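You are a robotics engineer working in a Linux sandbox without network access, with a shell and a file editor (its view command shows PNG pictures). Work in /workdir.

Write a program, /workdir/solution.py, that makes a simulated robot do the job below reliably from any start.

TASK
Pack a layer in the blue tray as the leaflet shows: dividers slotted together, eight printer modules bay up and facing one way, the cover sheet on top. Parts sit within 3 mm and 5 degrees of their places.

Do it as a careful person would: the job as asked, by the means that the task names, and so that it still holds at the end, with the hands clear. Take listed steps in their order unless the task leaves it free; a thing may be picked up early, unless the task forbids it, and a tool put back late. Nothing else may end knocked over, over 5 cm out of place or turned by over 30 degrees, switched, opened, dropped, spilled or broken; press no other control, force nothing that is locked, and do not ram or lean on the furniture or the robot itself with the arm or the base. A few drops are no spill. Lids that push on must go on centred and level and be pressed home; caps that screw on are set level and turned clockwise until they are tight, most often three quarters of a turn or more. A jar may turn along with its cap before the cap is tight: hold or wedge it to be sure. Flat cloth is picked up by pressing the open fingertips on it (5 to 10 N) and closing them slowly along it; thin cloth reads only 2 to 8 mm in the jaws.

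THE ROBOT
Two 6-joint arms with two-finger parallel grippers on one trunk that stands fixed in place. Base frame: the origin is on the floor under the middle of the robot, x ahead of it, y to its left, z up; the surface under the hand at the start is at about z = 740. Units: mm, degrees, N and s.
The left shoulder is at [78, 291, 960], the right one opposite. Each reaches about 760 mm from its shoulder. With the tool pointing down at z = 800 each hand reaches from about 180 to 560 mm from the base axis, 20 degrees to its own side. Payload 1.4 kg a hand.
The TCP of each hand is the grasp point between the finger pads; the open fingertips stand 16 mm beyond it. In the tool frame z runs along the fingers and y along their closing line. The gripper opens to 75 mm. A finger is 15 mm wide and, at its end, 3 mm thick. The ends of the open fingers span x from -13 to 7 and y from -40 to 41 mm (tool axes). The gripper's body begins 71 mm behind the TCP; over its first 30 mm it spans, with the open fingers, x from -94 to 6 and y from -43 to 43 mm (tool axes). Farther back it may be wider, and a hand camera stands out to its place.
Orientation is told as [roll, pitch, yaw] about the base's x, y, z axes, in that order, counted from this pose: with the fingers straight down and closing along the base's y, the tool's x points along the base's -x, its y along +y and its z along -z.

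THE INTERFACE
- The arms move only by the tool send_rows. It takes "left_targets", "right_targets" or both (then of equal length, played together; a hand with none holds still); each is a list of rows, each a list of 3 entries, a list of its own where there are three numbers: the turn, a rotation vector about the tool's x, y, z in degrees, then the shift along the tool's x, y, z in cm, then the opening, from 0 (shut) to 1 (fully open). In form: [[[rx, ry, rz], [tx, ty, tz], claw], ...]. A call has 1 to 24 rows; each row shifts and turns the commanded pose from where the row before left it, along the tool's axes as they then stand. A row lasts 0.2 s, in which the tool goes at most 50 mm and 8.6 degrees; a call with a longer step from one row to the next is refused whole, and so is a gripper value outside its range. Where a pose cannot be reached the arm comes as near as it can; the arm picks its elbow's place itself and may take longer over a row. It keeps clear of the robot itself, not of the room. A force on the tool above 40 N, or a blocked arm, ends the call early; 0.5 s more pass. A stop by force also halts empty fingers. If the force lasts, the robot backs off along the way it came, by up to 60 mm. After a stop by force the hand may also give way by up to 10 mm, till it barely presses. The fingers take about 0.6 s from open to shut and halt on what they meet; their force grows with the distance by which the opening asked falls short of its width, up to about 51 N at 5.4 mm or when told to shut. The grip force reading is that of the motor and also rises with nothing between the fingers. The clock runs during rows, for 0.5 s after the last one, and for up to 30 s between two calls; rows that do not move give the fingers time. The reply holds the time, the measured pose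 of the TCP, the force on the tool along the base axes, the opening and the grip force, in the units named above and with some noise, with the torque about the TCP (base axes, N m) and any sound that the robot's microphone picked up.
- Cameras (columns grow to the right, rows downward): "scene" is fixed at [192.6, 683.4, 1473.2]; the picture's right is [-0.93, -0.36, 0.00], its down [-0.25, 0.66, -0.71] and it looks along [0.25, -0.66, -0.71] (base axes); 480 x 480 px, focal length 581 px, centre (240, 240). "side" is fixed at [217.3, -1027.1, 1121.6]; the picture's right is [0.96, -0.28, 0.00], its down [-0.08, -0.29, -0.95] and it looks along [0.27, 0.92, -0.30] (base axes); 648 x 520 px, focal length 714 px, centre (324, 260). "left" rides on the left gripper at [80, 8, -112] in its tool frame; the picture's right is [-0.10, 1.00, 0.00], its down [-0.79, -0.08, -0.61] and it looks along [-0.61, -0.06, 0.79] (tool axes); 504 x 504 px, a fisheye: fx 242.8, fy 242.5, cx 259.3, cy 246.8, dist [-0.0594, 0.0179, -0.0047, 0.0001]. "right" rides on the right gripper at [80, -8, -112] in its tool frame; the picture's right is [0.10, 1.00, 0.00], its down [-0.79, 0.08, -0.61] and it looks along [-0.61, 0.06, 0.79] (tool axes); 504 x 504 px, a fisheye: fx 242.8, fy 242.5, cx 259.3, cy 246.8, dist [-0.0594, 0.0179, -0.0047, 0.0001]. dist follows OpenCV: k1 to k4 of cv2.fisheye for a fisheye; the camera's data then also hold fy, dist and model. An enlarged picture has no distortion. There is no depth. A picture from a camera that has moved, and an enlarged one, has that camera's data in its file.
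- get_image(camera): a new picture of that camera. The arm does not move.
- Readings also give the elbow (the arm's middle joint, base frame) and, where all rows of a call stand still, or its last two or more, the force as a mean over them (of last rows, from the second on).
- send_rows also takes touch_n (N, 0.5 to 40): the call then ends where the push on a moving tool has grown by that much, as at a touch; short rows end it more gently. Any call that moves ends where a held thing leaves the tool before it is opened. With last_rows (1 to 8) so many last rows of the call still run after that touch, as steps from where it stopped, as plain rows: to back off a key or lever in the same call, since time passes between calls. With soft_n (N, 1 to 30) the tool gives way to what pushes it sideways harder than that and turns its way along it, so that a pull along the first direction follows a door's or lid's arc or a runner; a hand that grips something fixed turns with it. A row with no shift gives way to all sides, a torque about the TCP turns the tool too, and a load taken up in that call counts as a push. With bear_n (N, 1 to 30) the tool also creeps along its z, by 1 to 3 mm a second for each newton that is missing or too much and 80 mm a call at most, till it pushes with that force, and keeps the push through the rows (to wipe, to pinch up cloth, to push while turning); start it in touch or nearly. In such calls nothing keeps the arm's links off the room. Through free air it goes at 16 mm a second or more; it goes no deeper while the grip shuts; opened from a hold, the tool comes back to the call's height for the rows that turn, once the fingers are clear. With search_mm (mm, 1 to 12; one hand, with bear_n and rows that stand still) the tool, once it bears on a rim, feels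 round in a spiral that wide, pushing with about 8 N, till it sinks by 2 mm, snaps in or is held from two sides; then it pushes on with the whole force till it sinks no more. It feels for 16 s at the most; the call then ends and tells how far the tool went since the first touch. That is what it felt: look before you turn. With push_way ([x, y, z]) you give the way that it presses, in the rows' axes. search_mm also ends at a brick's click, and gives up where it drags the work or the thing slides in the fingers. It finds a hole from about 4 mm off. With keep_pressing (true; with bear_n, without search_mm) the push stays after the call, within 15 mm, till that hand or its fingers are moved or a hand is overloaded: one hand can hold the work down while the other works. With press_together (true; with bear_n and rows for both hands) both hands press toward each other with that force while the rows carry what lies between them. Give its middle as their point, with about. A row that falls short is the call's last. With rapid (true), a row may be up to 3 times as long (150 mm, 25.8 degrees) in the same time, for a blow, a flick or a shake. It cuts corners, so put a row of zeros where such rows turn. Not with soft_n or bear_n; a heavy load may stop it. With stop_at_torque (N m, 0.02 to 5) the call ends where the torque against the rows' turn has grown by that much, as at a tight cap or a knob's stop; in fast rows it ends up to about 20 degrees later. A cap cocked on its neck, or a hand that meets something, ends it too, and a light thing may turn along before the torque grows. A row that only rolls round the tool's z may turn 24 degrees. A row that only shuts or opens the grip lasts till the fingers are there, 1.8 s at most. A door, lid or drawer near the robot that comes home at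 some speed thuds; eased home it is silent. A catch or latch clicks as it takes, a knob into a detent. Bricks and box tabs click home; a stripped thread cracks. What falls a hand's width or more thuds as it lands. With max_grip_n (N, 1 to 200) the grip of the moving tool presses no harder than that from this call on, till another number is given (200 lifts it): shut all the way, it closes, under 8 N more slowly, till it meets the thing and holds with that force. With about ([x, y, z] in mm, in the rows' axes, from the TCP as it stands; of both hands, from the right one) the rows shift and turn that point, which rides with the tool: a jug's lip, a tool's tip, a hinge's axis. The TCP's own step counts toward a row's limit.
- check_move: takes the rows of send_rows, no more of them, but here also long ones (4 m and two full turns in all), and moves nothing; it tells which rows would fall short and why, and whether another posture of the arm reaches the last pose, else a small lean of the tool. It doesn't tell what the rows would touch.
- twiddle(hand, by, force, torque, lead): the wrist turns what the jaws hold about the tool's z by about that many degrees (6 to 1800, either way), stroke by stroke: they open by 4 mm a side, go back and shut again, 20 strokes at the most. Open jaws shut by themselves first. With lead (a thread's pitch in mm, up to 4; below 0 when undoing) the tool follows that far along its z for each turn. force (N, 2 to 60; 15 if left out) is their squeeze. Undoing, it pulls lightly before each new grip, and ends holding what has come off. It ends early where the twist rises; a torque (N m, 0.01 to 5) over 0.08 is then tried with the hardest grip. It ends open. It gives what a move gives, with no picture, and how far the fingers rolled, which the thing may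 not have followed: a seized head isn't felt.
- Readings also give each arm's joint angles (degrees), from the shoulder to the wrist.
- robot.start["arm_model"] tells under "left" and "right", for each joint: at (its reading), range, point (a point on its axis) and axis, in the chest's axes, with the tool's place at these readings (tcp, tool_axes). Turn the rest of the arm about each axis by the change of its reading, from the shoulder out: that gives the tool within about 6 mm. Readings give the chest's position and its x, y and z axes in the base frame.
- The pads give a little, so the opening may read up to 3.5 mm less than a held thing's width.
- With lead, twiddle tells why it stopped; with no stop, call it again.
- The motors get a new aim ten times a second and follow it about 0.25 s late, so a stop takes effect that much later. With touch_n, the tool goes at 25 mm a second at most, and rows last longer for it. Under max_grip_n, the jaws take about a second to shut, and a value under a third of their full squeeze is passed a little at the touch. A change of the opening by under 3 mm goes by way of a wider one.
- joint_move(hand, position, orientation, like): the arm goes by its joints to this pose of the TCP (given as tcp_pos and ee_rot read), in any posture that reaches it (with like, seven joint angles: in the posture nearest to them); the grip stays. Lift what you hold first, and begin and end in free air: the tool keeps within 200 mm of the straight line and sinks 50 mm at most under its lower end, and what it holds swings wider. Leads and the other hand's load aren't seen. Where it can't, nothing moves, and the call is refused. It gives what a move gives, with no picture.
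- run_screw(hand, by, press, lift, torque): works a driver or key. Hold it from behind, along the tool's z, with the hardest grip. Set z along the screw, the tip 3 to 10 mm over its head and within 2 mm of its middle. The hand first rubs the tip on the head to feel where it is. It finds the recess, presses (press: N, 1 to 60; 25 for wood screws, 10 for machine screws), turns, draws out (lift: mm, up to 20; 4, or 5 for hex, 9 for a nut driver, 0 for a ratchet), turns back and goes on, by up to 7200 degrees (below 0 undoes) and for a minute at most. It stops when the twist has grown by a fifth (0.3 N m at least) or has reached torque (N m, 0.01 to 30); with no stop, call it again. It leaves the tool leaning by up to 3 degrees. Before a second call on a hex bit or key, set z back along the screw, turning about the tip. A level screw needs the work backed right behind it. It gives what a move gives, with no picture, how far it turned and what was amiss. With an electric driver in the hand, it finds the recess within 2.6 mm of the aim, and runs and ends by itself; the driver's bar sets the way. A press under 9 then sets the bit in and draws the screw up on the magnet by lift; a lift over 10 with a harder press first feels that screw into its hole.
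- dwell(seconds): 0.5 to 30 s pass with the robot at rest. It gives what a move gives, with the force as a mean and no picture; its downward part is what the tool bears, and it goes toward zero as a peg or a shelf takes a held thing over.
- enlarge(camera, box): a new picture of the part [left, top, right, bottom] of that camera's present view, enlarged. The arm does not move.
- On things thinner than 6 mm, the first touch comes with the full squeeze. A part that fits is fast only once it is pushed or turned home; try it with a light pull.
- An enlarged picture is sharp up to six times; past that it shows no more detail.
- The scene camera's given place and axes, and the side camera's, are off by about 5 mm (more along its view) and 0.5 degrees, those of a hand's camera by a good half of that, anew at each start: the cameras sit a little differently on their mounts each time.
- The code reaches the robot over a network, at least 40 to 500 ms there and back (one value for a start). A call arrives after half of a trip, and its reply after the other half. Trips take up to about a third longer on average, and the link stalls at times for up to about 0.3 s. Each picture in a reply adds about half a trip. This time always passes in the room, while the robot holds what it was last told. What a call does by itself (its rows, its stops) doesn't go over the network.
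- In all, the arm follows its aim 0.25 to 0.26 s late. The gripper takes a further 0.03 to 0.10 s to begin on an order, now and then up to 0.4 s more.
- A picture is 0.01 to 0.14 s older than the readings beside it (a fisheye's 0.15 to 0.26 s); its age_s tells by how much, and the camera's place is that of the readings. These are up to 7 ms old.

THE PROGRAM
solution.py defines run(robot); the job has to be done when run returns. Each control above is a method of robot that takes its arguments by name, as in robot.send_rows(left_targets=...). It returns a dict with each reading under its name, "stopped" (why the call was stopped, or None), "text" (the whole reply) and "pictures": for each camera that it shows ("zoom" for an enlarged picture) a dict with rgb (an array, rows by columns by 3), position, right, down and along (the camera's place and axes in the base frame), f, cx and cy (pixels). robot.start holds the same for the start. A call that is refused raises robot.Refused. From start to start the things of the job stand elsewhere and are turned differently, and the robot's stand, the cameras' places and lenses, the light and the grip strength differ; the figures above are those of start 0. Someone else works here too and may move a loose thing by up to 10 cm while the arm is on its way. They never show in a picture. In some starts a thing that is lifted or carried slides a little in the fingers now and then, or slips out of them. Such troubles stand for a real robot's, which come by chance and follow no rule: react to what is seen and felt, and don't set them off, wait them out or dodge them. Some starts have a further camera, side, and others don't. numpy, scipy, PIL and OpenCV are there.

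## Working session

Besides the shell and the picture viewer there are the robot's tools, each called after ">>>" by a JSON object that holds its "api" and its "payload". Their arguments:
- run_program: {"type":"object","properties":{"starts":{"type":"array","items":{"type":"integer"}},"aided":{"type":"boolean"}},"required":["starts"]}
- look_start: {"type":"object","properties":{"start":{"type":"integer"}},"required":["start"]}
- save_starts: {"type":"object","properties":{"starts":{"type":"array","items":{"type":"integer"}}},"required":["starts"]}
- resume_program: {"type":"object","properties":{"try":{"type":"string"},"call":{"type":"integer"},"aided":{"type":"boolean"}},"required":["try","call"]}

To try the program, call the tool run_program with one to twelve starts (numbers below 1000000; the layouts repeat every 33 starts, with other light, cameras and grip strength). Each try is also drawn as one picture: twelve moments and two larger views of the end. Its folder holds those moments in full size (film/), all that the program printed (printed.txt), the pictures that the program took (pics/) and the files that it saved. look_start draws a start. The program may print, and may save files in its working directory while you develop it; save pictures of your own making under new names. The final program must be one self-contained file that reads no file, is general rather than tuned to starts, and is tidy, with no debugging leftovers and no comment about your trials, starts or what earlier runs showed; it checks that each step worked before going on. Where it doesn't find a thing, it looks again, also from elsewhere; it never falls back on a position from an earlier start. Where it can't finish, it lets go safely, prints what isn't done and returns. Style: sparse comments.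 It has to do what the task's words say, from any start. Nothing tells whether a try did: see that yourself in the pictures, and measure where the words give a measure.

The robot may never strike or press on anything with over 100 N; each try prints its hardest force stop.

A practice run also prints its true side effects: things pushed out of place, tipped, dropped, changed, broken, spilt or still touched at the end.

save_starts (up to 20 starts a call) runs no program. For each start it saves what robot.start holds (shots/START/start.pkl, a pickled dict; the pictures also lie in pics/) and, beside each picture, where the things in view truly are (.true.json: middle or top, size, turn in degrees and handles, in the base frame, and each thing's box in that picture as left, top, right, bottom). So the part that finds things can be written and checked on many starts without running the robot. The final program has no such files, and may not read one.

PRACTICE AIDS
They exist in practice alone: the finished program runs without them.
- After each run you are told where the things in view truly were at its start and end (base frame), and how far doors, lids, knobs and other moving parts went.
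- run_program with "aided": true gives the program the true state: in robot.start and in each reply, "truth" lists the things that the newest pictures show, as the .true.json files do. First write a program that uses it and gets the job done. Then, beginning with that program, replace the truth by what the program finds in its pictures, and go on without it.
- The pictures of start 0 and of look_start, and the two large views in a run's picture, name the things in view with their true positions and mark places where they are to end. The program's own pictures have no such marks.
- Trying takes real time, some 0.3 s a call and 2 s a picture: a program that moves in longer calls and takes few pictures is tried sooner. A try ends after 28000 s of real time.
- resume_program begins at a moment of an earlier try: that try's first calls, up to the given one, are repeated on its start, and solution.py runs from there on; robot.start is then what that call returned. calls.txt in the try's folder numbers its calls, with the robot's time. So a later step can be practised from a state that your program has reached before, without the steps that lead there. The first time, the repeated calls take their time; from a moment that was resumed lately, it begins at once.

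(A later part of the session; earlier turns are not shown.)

View /workdir/m.png

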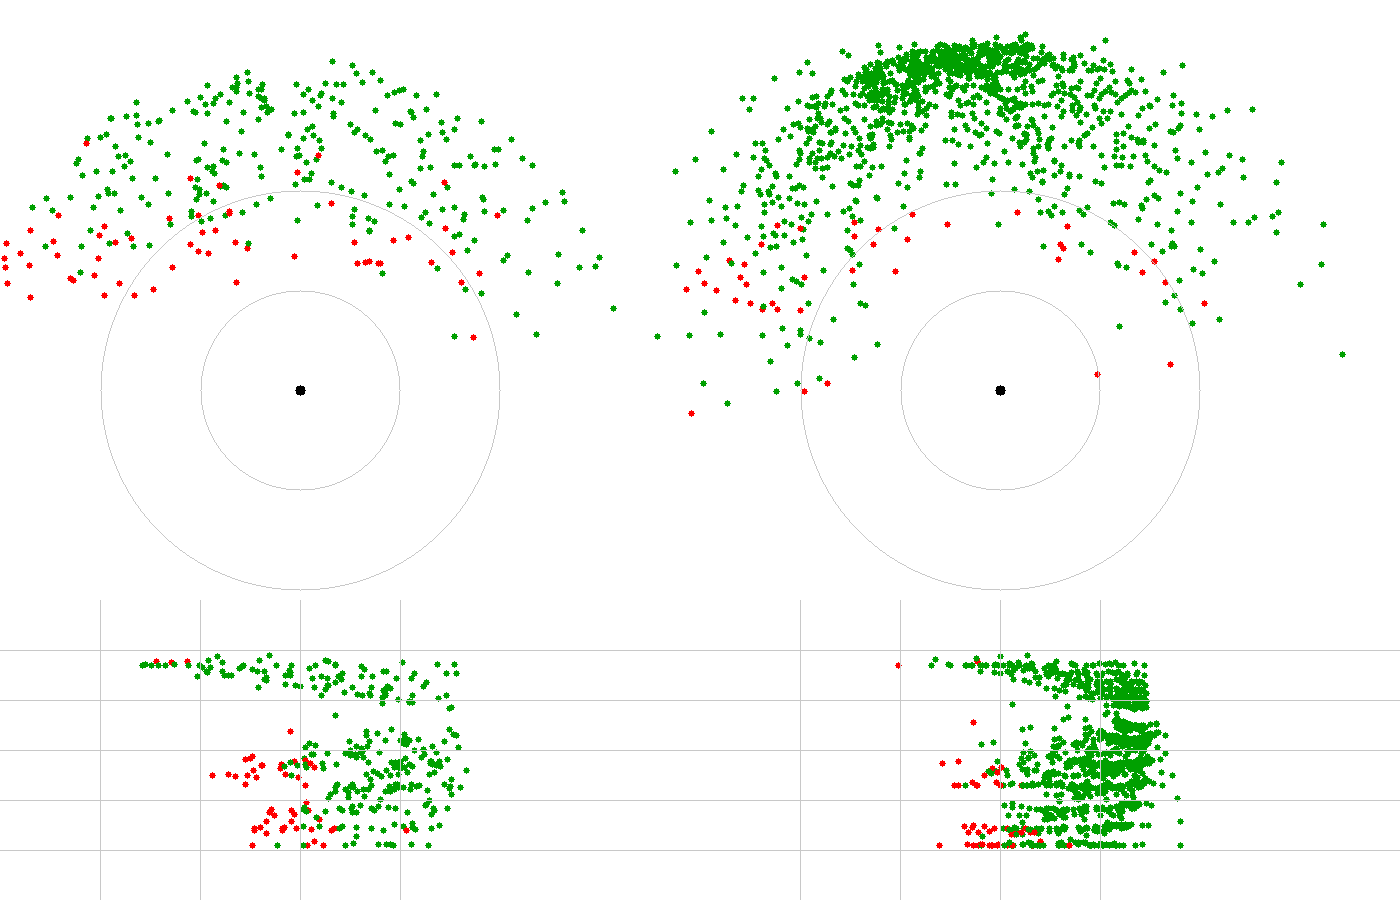

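```bash
cd /workdir; ls; ls dev; wc -l dev/*.py; cat build.py
```

```text
build.py
dev
dev_old
layouts.png
m.png
m2.png
m3.png
mont.py
pics
runs
shots
solution.py
start0
truth.txt
truthtab.py
arm.py
ba_mod.py
base0.py
base1.py
dbg.py
eyes.py
find.py
fstat.py
k0.py
kin.py
kinerr.pkl
kinerr.py
kinfit.py
layouts.py
log.py
mock.py
modposes.pkl
mv.py
refine.py
shapes.py
strips.py
t.py
vis.py
x1.py
x2.py
x3.py
  255 dev/arm.py
   62 dev/ba_mod.py
   32 dev/base0.py
   39 dev/base1.py
   46 dev/dbg.py
  125 dev/eyes.py
   72 dev/find.py
   15 dev/fstat.py
   19 dev/k0.py
  175 dev/kin.py
   23 dev/kinerr.py
   34 dev/kinfit.py
    8 dev/layouts.py
   42 dev/log.py
   55 dev/mock.py
   16 dev/mv.py
   41 dev/refine.py
   85 dev/shapes.py
  158 dev/strips.py
   25 dev/t.py
  260 dev/vis.py
   49 dev/x1.py
    8 dev/x2.py
   28 dev/x3.py
 1672 total
import sys,re
final='final' in sys.argv
parts=[a for a in sys.argv[1:] if a!='final'] or ['kin','vis','shapes','arm','find','plan','job']
out=[] if final else [open('dev/log.py').read()]
for p in parts:
    L=[]
    for l in open(f'dev/{p}.py').read().split('\n'):
        if l.endswith('# dev') and (final or re.match(r'from \w+ import \*',l)): continue
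        L.append(l)
    out.append('\n'.join(L).strip('\n')+'\n')
open('solution.py','w').write('\n\n'.join(out))
```

```bash
cd /workdir; cat dev/kin.py dev/vis.py dev/shapes.py
```

```text
import itertools
import math

import numpy as np
import cv2
from scipy.spatial import ConvexHull
from scipy.spatial.transform import Rotation

DOWN = np.diag([-1.0, 1.0, -1.0])


def rx(a):
    c, s = math.cos(math.radians(a)), math.sin(math.radians(a))
    return np.array([[1, 0, 0], [0, c, -s], [0, s, c]])


def ry(a):
    c, s = math.cos(math.radians(a)), math.sin(math.radians(a))
    return np.array([[c, 0, s], [0, 1, 0], [-s, 0, c]])


def rz(a):
    c, s = math.cos(math.radians(a)), math.sin(math.radians(a))
    return np.array([[c, -s, 0], [s, c, 0], [0, 0, 1]])


def frame(p=(0, 0, 0), R=None):
    T = np.eye(4)
    T[:3, 3] = p
    if R is not None:
        T[:3, :3] = R
    return T


def inv(T):
    return frame(-T[:3, :3].T @ T[:3, 3], T[:3, :3].T)


def apply(T, pts):
    return np.asarray(pts, float) @ T[:3, :3].T + T[:3, 3]


def rotvec(R):
    axis = np.array([R[2, 1] - R[1, 2], R[0, 2] - R[2, 0], R[1, 0] - R[0, 1]]) / 2
    sine, cosine = math.sqrt(axis @ axis), (np.trace(R) - 1) / 2
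    if cosine < -0.99:
        return np.degrees(Rotation.from_matrix(R).as_rotvec())
    return axis * math.degrees(math.atan2(sine, cosine) / max(sine, 1e-12))


def turn(v):
    return cv2.Rodrigues(np.radians(np.asarray(v, float)))[0]


def twist(v):
    return frame(v[:3], turn(v[3:]))


def untwist(T):
    return np.r_[T[:3, 3], rotvec(T[:3, :3])]


def adjoint(T):
    """Turns a twist (mm, degrees) in the frame T into one in T's parent."""
    R = T[:3, :3]
    return np.block([[R, np.radians(np.cross(T[:3, 3], R.T)).T], [np.zeros((3, 3)), R]])


def between(A, B, s):
    return frame(A[:3, 3] + s * (B[:3, 3] - A[:3, 3]), A[:3, :3] @ turn(s * rotvec(A[:3, :3].T @ B[:3, :3])))


def lifted(T, dz):
    return frame([0, 0, dz]) @ T


def level(T, z):
    return frame([T[0, 3], T[1, 3], z], rz(yaw_of(T)))


def pointing(p, yaw=0.0, tilt=0.0, lean=0.0):
    """A tool frame: turned by yaw, tilted about the closing line (away from the camera), leant across it."""
    return frame(p, rz(yaw) @ ry(-tilt) @ rx(lean) @ DOWN)


def box(x, y, z):
    return np.array([(a, b, c) for a in x for b in y for c in z], float)


def ramp(x, low, high):
    return np.clip((x - low) / (high - low), 0, 1)


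def wrap(a):
    return (a + 180.0) % 360.0 - 180.0


def yaw_of(T):
    return math.degrees(math.atan2(T[1, 0], T[0, 0]))


def rpy_frame(p, rpy):
    return frame(p, rz(rpy[2]) @ ry(rpy[1]) @ rx(rpy[0]) @ DOWN)


UPPER, FORE, FORE_ANGLE, WRIST = 264.0, math.hypot(245, 60), math.degrees(math.atan2(60, 245)), 74.0
TCP_FROM_WRIST = np.array([44.0, 0.0, 166.3])
Q_LOW = np.array([-148.0, -88, 14, -88, -88, -118])
Q_HIGH = np.array([148.0, 118, 175, 88, 88, 118])


def root(side):
    return np.array([60.0, 300.0 if side == "left" else -300.0, 960.0])


def chain(side, q):
    """Shoulder, elbow, wrist joint, wrist centre and tool frame for joint angles q."""
    R1 = rz(q[0])
    shoulder = root(side) + R1 @ [20.0, 0, 0]
    elbow = shoulder + R1 @ ry(q[1]) @ [0, 0, UPPER]
    joint4 = elbow + R1 @ ry(q[1] + q[2] - 90) @ [245.0, 0, 60.0]
    R4 = R1 @ ry(q[1] + q[2] + q[3] - 180)
    wrist = joint4 + R4 @ [0, 0, -WRIST]
    R = R4 @ rx(q[4]) @ rz(q[5]) @ DOWN
    return shoulder, elbow, joint4, wrist, frame(wrist + R @ TCP_FROM_WRIST, R)


def fk(side, q):
    return chain(side, q)[4]


def ik(side, T):
    """Joint angles for a tool frame, or None beyond the arm's length; limits are not applied."""
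    w = T[:3, 3] - T[:3, :3] @ TCP_FROM_WRIST - root(side)
    q1 = math.degrees(math.atan2(w[1], w[0]))
    M = rz(-q1) @ T[:3, :3] @ DOWN
    pitch = math.atan2(M[0, 2], M[2, 2])
    q5 = -math.degrees(math.asin(max(-1.0, min(1.0, M[1, 2]))))
    q6 = math.degrees(math.atan2(M[1, 0], M[1, 1]))
    r = math.hypot(w[0], w[1]) - 20.0 + WRIST * math.sin(pitch)
    h = w[2] + WRIST * math.cos(pitch)
    c = (r * r + h * h - UPPER ** 2 - FORE ** 2) / (2 * UPPER * FORE)
    if abs(c) > 1:
        return None
    bend = math.acos(c)
    q2 = math.degrees(math.atan2(r, h) - math.atan2(FORE * math.sin(bend), UPPER + FORE * c))
    q3 = math.degrees(bend) + FORE_ANGLE
    return np.array([q1, q2, q3, wrap(math.degrees(pitch) + 180 - q2 - q3), q5, q6])


def margin(q):
    return -1.0 if q is None else float(min((q - Q_LOW).min(), (Q_HIGH - q).min()))


def jacobian(side, q):
    """Tool shift (mm) and turn (degrees), base axes, per degree of each joint."""
    shoulder, elbow, joint4, wrist, T = chain(side, q)
    R1 = rz(q[0])
    R4 = R1 @ ry(q[1] + q[2] + q[3] - 180)
    axes = np.array([[0, 0, 1.0], R1[:, 1], R1[:, 1], R1[:, 1], R4[:, 0], -T[:3, 2]])
    points = np.array([root(side), shoulder, elbow, joint4, wrist, wrist])
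    return np.vstack([np.radians(np.cross(axes, T[:3, 3] - points)).T, axes.T])


def read_joints(side, reply):
    """Joint angles, refined with the finer TCP reading."""
    a = reply[side + "_joint angles"]
    s = -1.0 if side == "left" else 1.0
    q = np.array([s * a[0], a[1], a[3], a[4], -s * (a[5] - 90), -s * a[6]])
    T = fk(side, q)
    M = rpy_frame(reply[side + "_tcp_pos"], reply[side + "_ee_rot"])
    w = np.array([0.4] * 3 + [1.0] * 3)
    A = np.vstack([jacobian(side, q) * w[:, None], np.eye(6)])
    b = np.r_[np.r_[M[:3, 3] - T[:3, 3], rotvec(M[:3, :3] @ T[:3, :3].T)] * w, np.zeros(6)]
    return q + np.linalg.lstsq(A, b, rcond=None)[0]
from kin import *  # dev
from log import *  # dev

NONE, BLUE, DARK, TAN, WHITE, MIXED = range(6)
MAT = np.array([61.0, 120.0, 133.0])


class View:
    """A picture with its lens model and the body that stands for its camera."""

    def __init__(self, pic, camera, mat=None):
        self.pic = pic  # dev
        self.camera = camera
        self.rgb = np.asarray(pic["rgb"], np.float32)
        self.f = np.array([pic["f"], pic.get("fy", pic["f"])], float)
        self.c = np.array([pic["cx"], pic["cy"]], float) - 0.5
        self.k = np.asarray(pic["dist"], float) if "dist" in pic else None
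        self.size = np.array(self.rgb.shape[1::-1])
        self.soft = cv2.GaussianBlur(self.rgb, (0, 0), 0.7)
        pixels = self.soft[::4, ::4].reshape(-1, 3)
        r, g, b = pixels.T
        on_mat = (g > 1.6 * r) & (g > 50) & (b < 1.3 * g)
        self.mat = np.median(pixels[on_mat], 0) if mat is None and on_mat.sum() > 150 else mat
        if self.mat is None:
            self.mat = MAT

    def _bend(self, t):
        return t * (1 + t ** 2 * (self.k[0] + t ** 2 * (self.k[1] + t ** 2 * (self.k[2] + t ** 2 * self.k[3]))))

    def project(self, X):
        if self.k is None:
            return self.c + self.f * X[..., :2] / np.maximum(X[..., 2:], 1e-3)
        r = np.maximum(np.hypot(X[..., 0], X[..., 1]), 1e-9)
        t = np.minimum(np.arctan2(r, X[..., 2]), 1.6)
        return self.c + self.f * X[..., :2] * (self._bend(t) / r)[..., None]

    def pixels(self, points):
        return self.project(apply(inv(self.camera.world), points))

    def rays(self, uv):
        p = (np.asarray(uv, float) - self.c) / self.f
        r = np.maximum(np.hypot(p[..., 0], p[..., 1]), 1e-9)
        t = np.arctan(r)
        if self.k is not None:
            t = r.copy()
            for _ in range(6):
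                t = np.minimum(t + r - self._bend(t), 1.6)
        return np.concatenate([p * (np.sin(t) / r)[..., None], np.cos(t)[..., None]], -1)

    def inside(self, uv, pad=2.0):
        ok = np.all((uv > pad) & (uv < self.size - 1 - pad), -1)
        if self.k is not None:
            ok &= np.hypot(uv[..., 0] - self.c[0], uv[..., 1] - self.c[1]) < 250 - pad
        return ok

    def sample(self, uv, image=None):
        image = self.soft if image is None else image
        m = uv.astype(np.float32)
        return cv2.remap(image, m[..., 0], m[..., 1], cv2.INTER_LINEAR, borderMode=cv2.BORDER_REPLICATE)


class Shape:
    """A union of convex parts, with points along their edges."""

    def __init__(self, parts, spacing):
        hulls, points = [], []
        for vertices, material in parts:
            hull = ConvexHull(vertices)
            hulls.append(np.unique(hull.equations.round(5) + 0.0, axis=0))
            for i, (tri, near) in enumerate(zip(hull.simplices, hull.neighbors)):
                for k in range(3):
                    n1, n2 = hull.equations[i, :3], hull.equations[near[k], :3]
                    a, b = hull.points[np.delete(tri, k)]
                    length = np.linalg.norm(b - a)
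                    if near[k] < i or n1 @ n2 > 0.99999 or length < 0.45 * spacing:
                        continue
                    count = max(1, round(length / spacing))
                    for s in (np.arange(count) + 0.5) / count:
                        points.append(np.r_[a + s * (b - a), (b - a) / length, n1, n2, material])
        self.planes = np.tile([0, 0, 0, -1.0], (len(hulls), max(map(len, hulls)), 1))
        for i, h in enumerate(hulls):
            self.planes[i, :len(h)] = h
        self.materials = np.array([m for _, m in parts])
        self.parts = [v for v, _ in parts]
        self.bounds = box(*zip(np.vstack(self.parts).min(0), np.vstack(self.parts).max(0)))
        self.radius = np.linalg.norm(self.bounds[-1] - self.bounds[0]) / 2
        self.middles = np.array([(v.min(0) + v.max(0)) / 2 for v, _ in parts])
        self.radii = np.array([np.linalg.norm(v - m, axis=1).max() for (v, _), m in zip(parts, self.middles)])
        e = np.array(points)
        e = e[self.distance(e[:, :3]) > -0.05]
        self.point, self.tangent, self.n1, self.n2, self.material = e[:, :3], e[:, 3:6], e[:, 6:9], e[:, 9:12], e[:, 12]

    def distance(self, X):
        """A lower bound of the distance to the shape; negative inside."""
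        return (np.einsum("pfk,nk->npf", self.planes[..., :3], X) + self.planes[..., 3]).max(2).min(1)

    def cast(self, origin, dirs):
        """Range and material of the first hit along each unit ray."""
        depth, material = np.full(len(dirs), np.inf), np.zeros(len(dirs), int)
        to = self.middles - origin
        ray, part = np.nonzero((to ** 2).sum(1) - (dirs @ to.T) ** 2 < self.radii ** 2)
        if len(ray):
            slope = np.einsum("nfk,nk->nf", self.planes[part, :, :3], dirs[ray]) + 1e-12
            t = -(self.planes[..., :3] @ origin + self.planes[..., 3])[part] / slope
            enter = np.where(slope < 0, t, 0).max(1)
            hit = np.nonzero(enter < np.where(slope > 0, t, np.inf).min(1))[0]
            hit = hit[np.argsort(-enter[hit])]
            depth[ray[hit]], material[ray[hit]] = enter[hit], self.materials[part[hit]]
        return depth, material


class Body:
    """A shape at a pose, in the base frame or on the body that carries it."""

    def __init__(self, shape, pose, on=None):
        self.shape, self.pose, self.on = shape, pose.copy(), on
        self.seen, self.shares = 0, np.zeros(3)
        self.cov = np.eye(6) * 1e6

    @property
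    def world(self):
        return self.pose if self.on is None else self.on.world @ self.pose

    @property
    def corners(self):
        return apply(self.world, self.shape.bounds)

    @property
    def spread(self):
        return np.sqrt(np.diag(self.cov))

    @property
    def score(self):
        """The share of its edges that matched, in the worse of its two level directions."""
        return float(self.shares[:2].min())

    def lineage(self):
        return [self] + ([] if self.on is None else self.on.lineage())

    def put_on(self, carrier):
        self.pose = self.world if carrier is None else inv(carrier.world) @ self.world
        self.on = carrier


def cast_all(placed, dirs):
    depth, material = np.full(len(dirs), np.inf), np.zeros(len(dirs), int)
    for shape, T in placed:
        middle = apply(T, shape.bounds.mean(0))
        i = np.nonzero(middle @ middle - np.maximum(dirs @ middle, 0) ** 2 < shape.radius ** 2)[0]
        if len(i):
            d, m = shape.cast(-T[:3, :3].T @ T[:3, 3], dirs[i] @ T[:3, :3])
            nearer = d < depth[i]
            depth[i[nearer]], material[i[nearer]] = d[nearer], m[nearer]
    return depth, material


def outline(view, shape, T, placed, limit=450):
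    """Edge points of a shape, at T from the camera, that show between two materials."""
    eye = -T[:3, :3].T @ T[:3, 3]
    look = shape.point - eye
    f1, f2 = (look * shape.n1).sum(1) < 0, (look * shape.n2).sum(1) < 0
    X = apply(T, shape.point)
    uv = view.project(X)
    i = np.nonzero(((f1 ^ f2) | (f1 & (shape.material == WHITE))) & view.inside(uv, 5) & (X[:, 2] > 5))[0]
    X, uv = X[i], uv[i]
    along = view.project(X + 0.1 * shape.tangent[i] @ T[:3, :3].T) - uv
    speed = np.linalg.norm(along, axis=1) + 1e-9
    normal = along[:, ::-1] * [1, -1] / speed[:, None]
    reach = np.linalg.norm(X, axis=1)
    steps = np.array([-2.2, -0.5, 0.0, 0.5, 2.2])
    depth, material = cast_all(placed, view.rays(uv[:, None] + steps[:, None] * normal[:, None]).reshape(-1, 3))
    depth, material = depth.reshape(-1, 5), material.reshape(-1, 5)
    a, b = material[:, 1], material[:, 3]
    ok = (a != b) & (a == material[:, 0]) & (b == material[:, 4]) & (np.maximum(a, b) != MIXED)
    ok &= (depth[:, 2] > reach - 1.0) & (speed > 0.02 * view.f[0] / reach)
    ok &= (a == shape.material[i]) | (b == shape.material[i])
    keep = np.nonzero(ok)[0]
    if len(keep) > limit:
        keep = keep[np.linspace(0, len(keep) - 1, limit).astype(int)]
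    normal = normal * np.where(b > a, 1, -1)[:, None]
    return shape.point[i[keep]], uv[keep], normal[keep], np.maximum(a, b)[keep], reach[keep]


def match_edges(view, uv, normal, kind, radius):
    """Offset along each normal of the best edge into the leading material, whether there is one, and its weight."""
    step = 0.5 if radius.max() < 8 else 1.0
    inward = round(2 / step)
    half = int(min(radius.max(), 60) / step) + 1
    offsets = np.arange(-half - 1, half + inward + 1) * step
    at = uv[:, None] + offsets[None, :, None] * normal[:, None]
    side = (normal[:, ::-1] * [1, -1])[:, None]
    rgb = sum(view.sample(at + s * side) for s in (-1.5, 0, 1.5)) * (MAT / view.mat / 3) + 1
    r, g, b, low, high = rgb[..., 0], rgb[..., 1], rgb[..., 2], rgb.min(2), rgb.max(2)
    which = [kind[:, None] == k for k in (WHITE, TAN, DARK)]
    level = np.select(which, [low, r - b, 0.9 * low - 1.6 * high], 2.5 * (b - 1.11 * g))
    belongs = np.select(which, [ramp(low / high, 0.6, 0.75), ramp(r / b, 0.85, 1.1), ramp(low - high, -60, -35)],
                        ramp(b / g, 1.15, 1.22))
    rise = np.gradient(level, step, axis=1) * view.inside(at, 1)
    size = 2 * half + 1
    left, mid, right = rise[:, :size], rise[:, 1:size + 1], rise[:, 2:size + 2]
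    offsets = offsets[1:size + 1]
    far = np.abs(offsets) / radius[:, None]
    merit = np.minimum(mid, 30) * belongs[:, 1 + inward:]
    merit = np.where((mid >= left) & (mid > right) & (merit > 3) & (far <= 1), merit * (1 - 0.6 * far), 0)
    n, j = np.arange(len(uv)), merit.argmax(1)
    curve = np.minimum(left[n, j] - 2 * mid[n, j] + right[n, j], -1e-6)
    shift = offsets[j] + step * np.clip(0.5 * (left[n, j] - right[n, j]) / curve, -1, 1)
    return shift, merit[n, j] > 0, np.clip(mid[n, j] / 12, 0, 1)


def pixel_jacobian(view, T, points, normal):
    """Pixels of a body's points, and their change along the normals per twist of the body."""
    X = apply(T, points)
    uv = view.project(X)
    grad = np.stack([((view.project(X + 0.01 * e) - uv) * normal).sum(1) * 100 for e in np.eye(3)], 1) @ T[:3, :3]
    return uv, np.c_[grad, np.radians(np.cross(points, grad))]


def fit(views, bodies, measured, free, radii):
    """Moves the free bodies (body: sigma) till the edges of the measured ones match; search radii in mm."""
    slot = {b: slice(6 * i, 6 * i + 6) for i, b in enumerate(free)}
    start = {b: b.pose.copy() for b in free}
    prior = np.concatenate([1 / np.maximum(sigma, 1e-4) ** 2 for sigma in free.values()])
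    for radius in radii:
        found = []
        for view in views:
            to_camera = inv(view.camera.world)
            placed = [(b.shape, to_camera @ b.world) for b in bodies]
            for b in measured:
                points, uv, normal, kind, reach = outline(view, b.shape, to_camera @ b.world, placed)
                if len(points):
                    span = np.maximum(radius * view.f[0] / reach, 2.0)
                    shift, ok, weight = match_edges(view, uv, normal, kind, span)
                    found.append((b, view, points, uv + shift[:, None] * normal, normal, weight * ok, span, reach))
        for step in range(3):
            H = np.diag(prior)
            g = -prior * np.concatenate([untwist(inv(start[b]) @ b.pose) for b in free])
            tally = {b: np.zeros((2, 3)) for b in measured}
            for b, view, points, edge, normal, weight, span, reach in found:
                uv, own = pixel_jacobian(view, inv(view.camera.world) @ b.world, points, normal)
                J = np.zeros((len(points), len(prior)))
                for sign, line in ((1, b.lineage()), (-1, view.camera.lineage())):
                    for carrier in line:
                        if carrier in free:
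                            J[:, slot[carrier]] += sign * own @ adjoint(inv(b.world) @ carrier.world)
                e = ((edge - uv) * normal).sum(1)
                w = weight / (np.maximum(0.45, span / (3 + 2 * step)) ** 2 + e ** 2) / 6
                H += (J.T * w) @ J
                g += J.T @ (w * e)
                across = own[:, :3] ** 2 / (own[:, :3] ** 2).sum(1, keepdims=True)
                close = (weight > 0) & (np.abs(e) < np.maximum(1.0, 0.6 * view.f[0] / reach))
                tally[b] += [across[close].sum(0), across.sum(0)]
            delta = np.linalg.solve(H, g)
            for b in free:
                b.pose = b.pose @ twist(delta[slot[b]])
    cov = np.linalg.inv(H)
    for b in free:
        b.cov = cov[slot[b], slot[b]]
    for b, (matched, seen) in tally.items():
        b.seen, b.shares = round(seen.sum()), matched / np.maximum(seen, 3)
from vis import *  # dev

TABLE = 740.0


def prism(axis, span, polygon):
    return np.array([np.insert(np.array(p, float), axis, s) for p in polygon for s in span])


def circle(a, b, r, n=10):
    return [(a + r * math.cos(t), b + r * math.sin(t)) for t in np.arange(n) * 2 * math.pi / n]


def tray_shape(L=165.5, W=71.5, H=22.0, wall=3.0, r=1.2, floor=2.0, rb=1.0):
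    c = 0.293 * r
    def section(o):
        s, o = np.sign(o), abs(o)
        return [(s * a, z) for a, z in [(o - rb, 0), (o - .293 * rb, .293 * rb), (o, rb), (o, H - r), (o - c, H - c), (o - r, H), (o - wall + r, H),
                                        (o - wall + c, H - c), (o - wall, H - r), (o - wall, 0)]]
    parts = [(box((-L + 1, L - 1), (-W + 1, W - 1), (0.5, floor)), BLUE)]
    for s in (-1, 1):
        parts.append((prism(0, (-L + 1, L - 1), section(s * W)), BLUE))
        parts.append((prism(1, (-W + 1, W - 1), section(s * L)), BLUE))
    return Shape(parts, 4.0)


def finger_shape(sign, tip=16.0, xf=5.3, b0=-7.1, b1=-29.8, b2=-50, t0=2.9, t1=6.8, t2=14.1, g0=0, g1=0.8, g2=2.3, zk=26.5):
    def ring(z, back, inner, thick):
        return box((back, xf), (sign * inner, sign * (inner + thick)), (z,))
    rings = [ring(tip, b0, g0, t0), ring(tip - zk, b1, g1, t1), ring(tip - 48, b2, g2, t2), ring(tip - 76, -94, 1.5, 25), ring(tip - 88, -94, 1.5, 25)]
    return Shape([(np.vstack(rings[i:i + 2]), DARK if i < 2 else MIXED) for i in range(4)], 1.5)


def module_shape():
    """x runs from the gears to the lever, y toward the print head, z out of the bay."""
    plate = ([(7.8, -16), (-15.2, -16), (-24.1, -11.3), (-29.8, -0.8), (-30, 9.5), (-28.2, 11.4), (10.1, 11.4), (10.1, -8.1)],
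             [(5.2, -8.1), (10.1, -8.1), (24.9, -5.3), (24.7, 11.3), (21.6, 14.4), (7.8, 14.4), (5.2, 11.4)],
             [(-30, 9.5), (-25.3, 14.4), (-13.2, 14.4), (-10.8, 11.4), (-10.8, 9.5)])
    parts = [(prism(0, (30 * s, 32 * s), p), DARK) for p in plate for s in (-1, 1)]
    bay = [(-28.7, 11.5), (-28.9, 0), (-27, -5.5), (-23.5, -10.3), (-19.3, -13.2), (-14.5, -15), (7, -15.2), (9, -7), (9, 10.5)]
    parts += [(prism(0, (-31, 31), bay), DARK), (box((-31, 31), (8, 22.6), (-7.6, 11.2)), DARK), (box((-28, 28), (15, 19), (11, 12.3)), DARK),
              (box((-27.2, 27.2), (19, 23.6), (12.3, 13.7)), WHITE), (box((-27.2, 27.2), (22.6, 23.6), (8.6, 13.7)), WHITE),
              (box((-7.5, 3), (22, 25.5), (-3, 6)), MIXED), (box((-19.8, -13.7), (22, 28.5), (0, 6)), MIXED),
              (box((13, 23), (22, 25), (-1, 5)), MIXED),
              (box((31, 35), (11.7, 20.2), (9, 14)), MIXED),
              (prism(0, (-36.3, -31), circle(11.2, 9, 3.3, 6)), MIXED), (prism(0, (-36.3, -31), circle(18.2, 1.4, 4.5, 6)), MIXED),
              (box((-35, -31), (-13.4, -5.8), (-3.2, 7)), MIXED), (box((31, 35), (-17, 7), (-8.8, 4.6)), MIXED),
              (box((-35, -31), (-3.2, 3.8), (-2, 8.8)), DARK)]
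    for s in (-1, 1):
        parts += [(box((31 * s, 34.8 * s), (-22.1, -12.8), (1.8, 9.5)), DARK),
                  (box((31 * s, 34.8 * s), (12.8, 22.4), (-4, 6)), DARK),
                  (box((28.1 * s, 30.1 * s), (9.7, 23.4), (10, 14)), MIXED)]
    return Shape(parts, 2.5)


def divider_shape(length, slots, up, gap=1.9, flare=1.6):
    """x along the strip, z up from its middle; the slots open upward or downward."""
    half = length / 2
    parts = [(box((-half, half), (-1.5, 1.5), (0, -11 * up)), TAN)]
    for a, b in zip([None] + slots, slots + [None]):
        left = [(-half, 0), (-half, 11)] if a is None else [(a + gap, 0), (a + gap, 8), (a + gap + flare, 11)]
        right = [(half, 0), (half, 11)] if b is None else [(b - gap, 0), (b - gap, 8), (b - gap - flare, 11)]
        parts.append((prism(1, (-1.5, 1.5), [(x, z * up) for x, z in left + right]), TAN))
    return Shape(parts, 2.0)


def cover_shape(hole=14.0, apart=24.0):
    """x along the sheet, the origin in its middle."""
    parts = [(box((-170, 170), (hole * s, 76 * s), (-1.5, 1.5)), TAN) for s in (-1, 1)]
    parts += [(box(((apart + hole) * s, 170 * s), (-hole, hole), (-1.5, 1.5)), TAN) for s in (-1, 1)]
    parts.append((box((hole - apart, apart - hole), (-hole, hole), (-1.5, 1.5)), TAN))
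    for x in (-apart, apart):
        rim = circle(x, 0, hole, 12)
        for a, b in zip(rim, rim[1:] + rim[:1]):
            corner = (x + math.copysign(hole, a[0] + b[0] - 2 * x), math.copysign(hole, a[1] + b[1]))
            parts.append((prism(2, (-1.5, 1.5), [a, b, corner]), TAN))
    return Shape(parts, 4.0)


TRAY, MODULE, COVER = tray_shape(), module_shape(), cover_shape()
LONG, SHORT = divider_shape(324, [-82, 0, 82], 1), divider_shape(136, [0], -1)
RACK = Shape([(box((-56, 56), (-60, 60), (0, 5)), DARK)] + [(box((32 * s, 56 * s), (-60, 60), (0, 13)), DARK) for s in (-1, 1)], 8.0)
FINGERS = {s: finger_shape(s) for s in (-1, 1)}
PALM = Shape([(box((-96, 8), (-50, 50), (-170, -66)), MIXED), (box((-80, -8), (-36, 36), (-300, -170)), MIXED)], 50.0)
NAMES = {id(v): k for k, v in dict(TRAY=TRAY, MODULE=MODULE, COVER=COVER, LONG=LONG, SHORT=SHORT, RACK=RACK, FM=FINGERS[-1], FP=FINGERS[1], PALM=PALM).items()}  # dev
```

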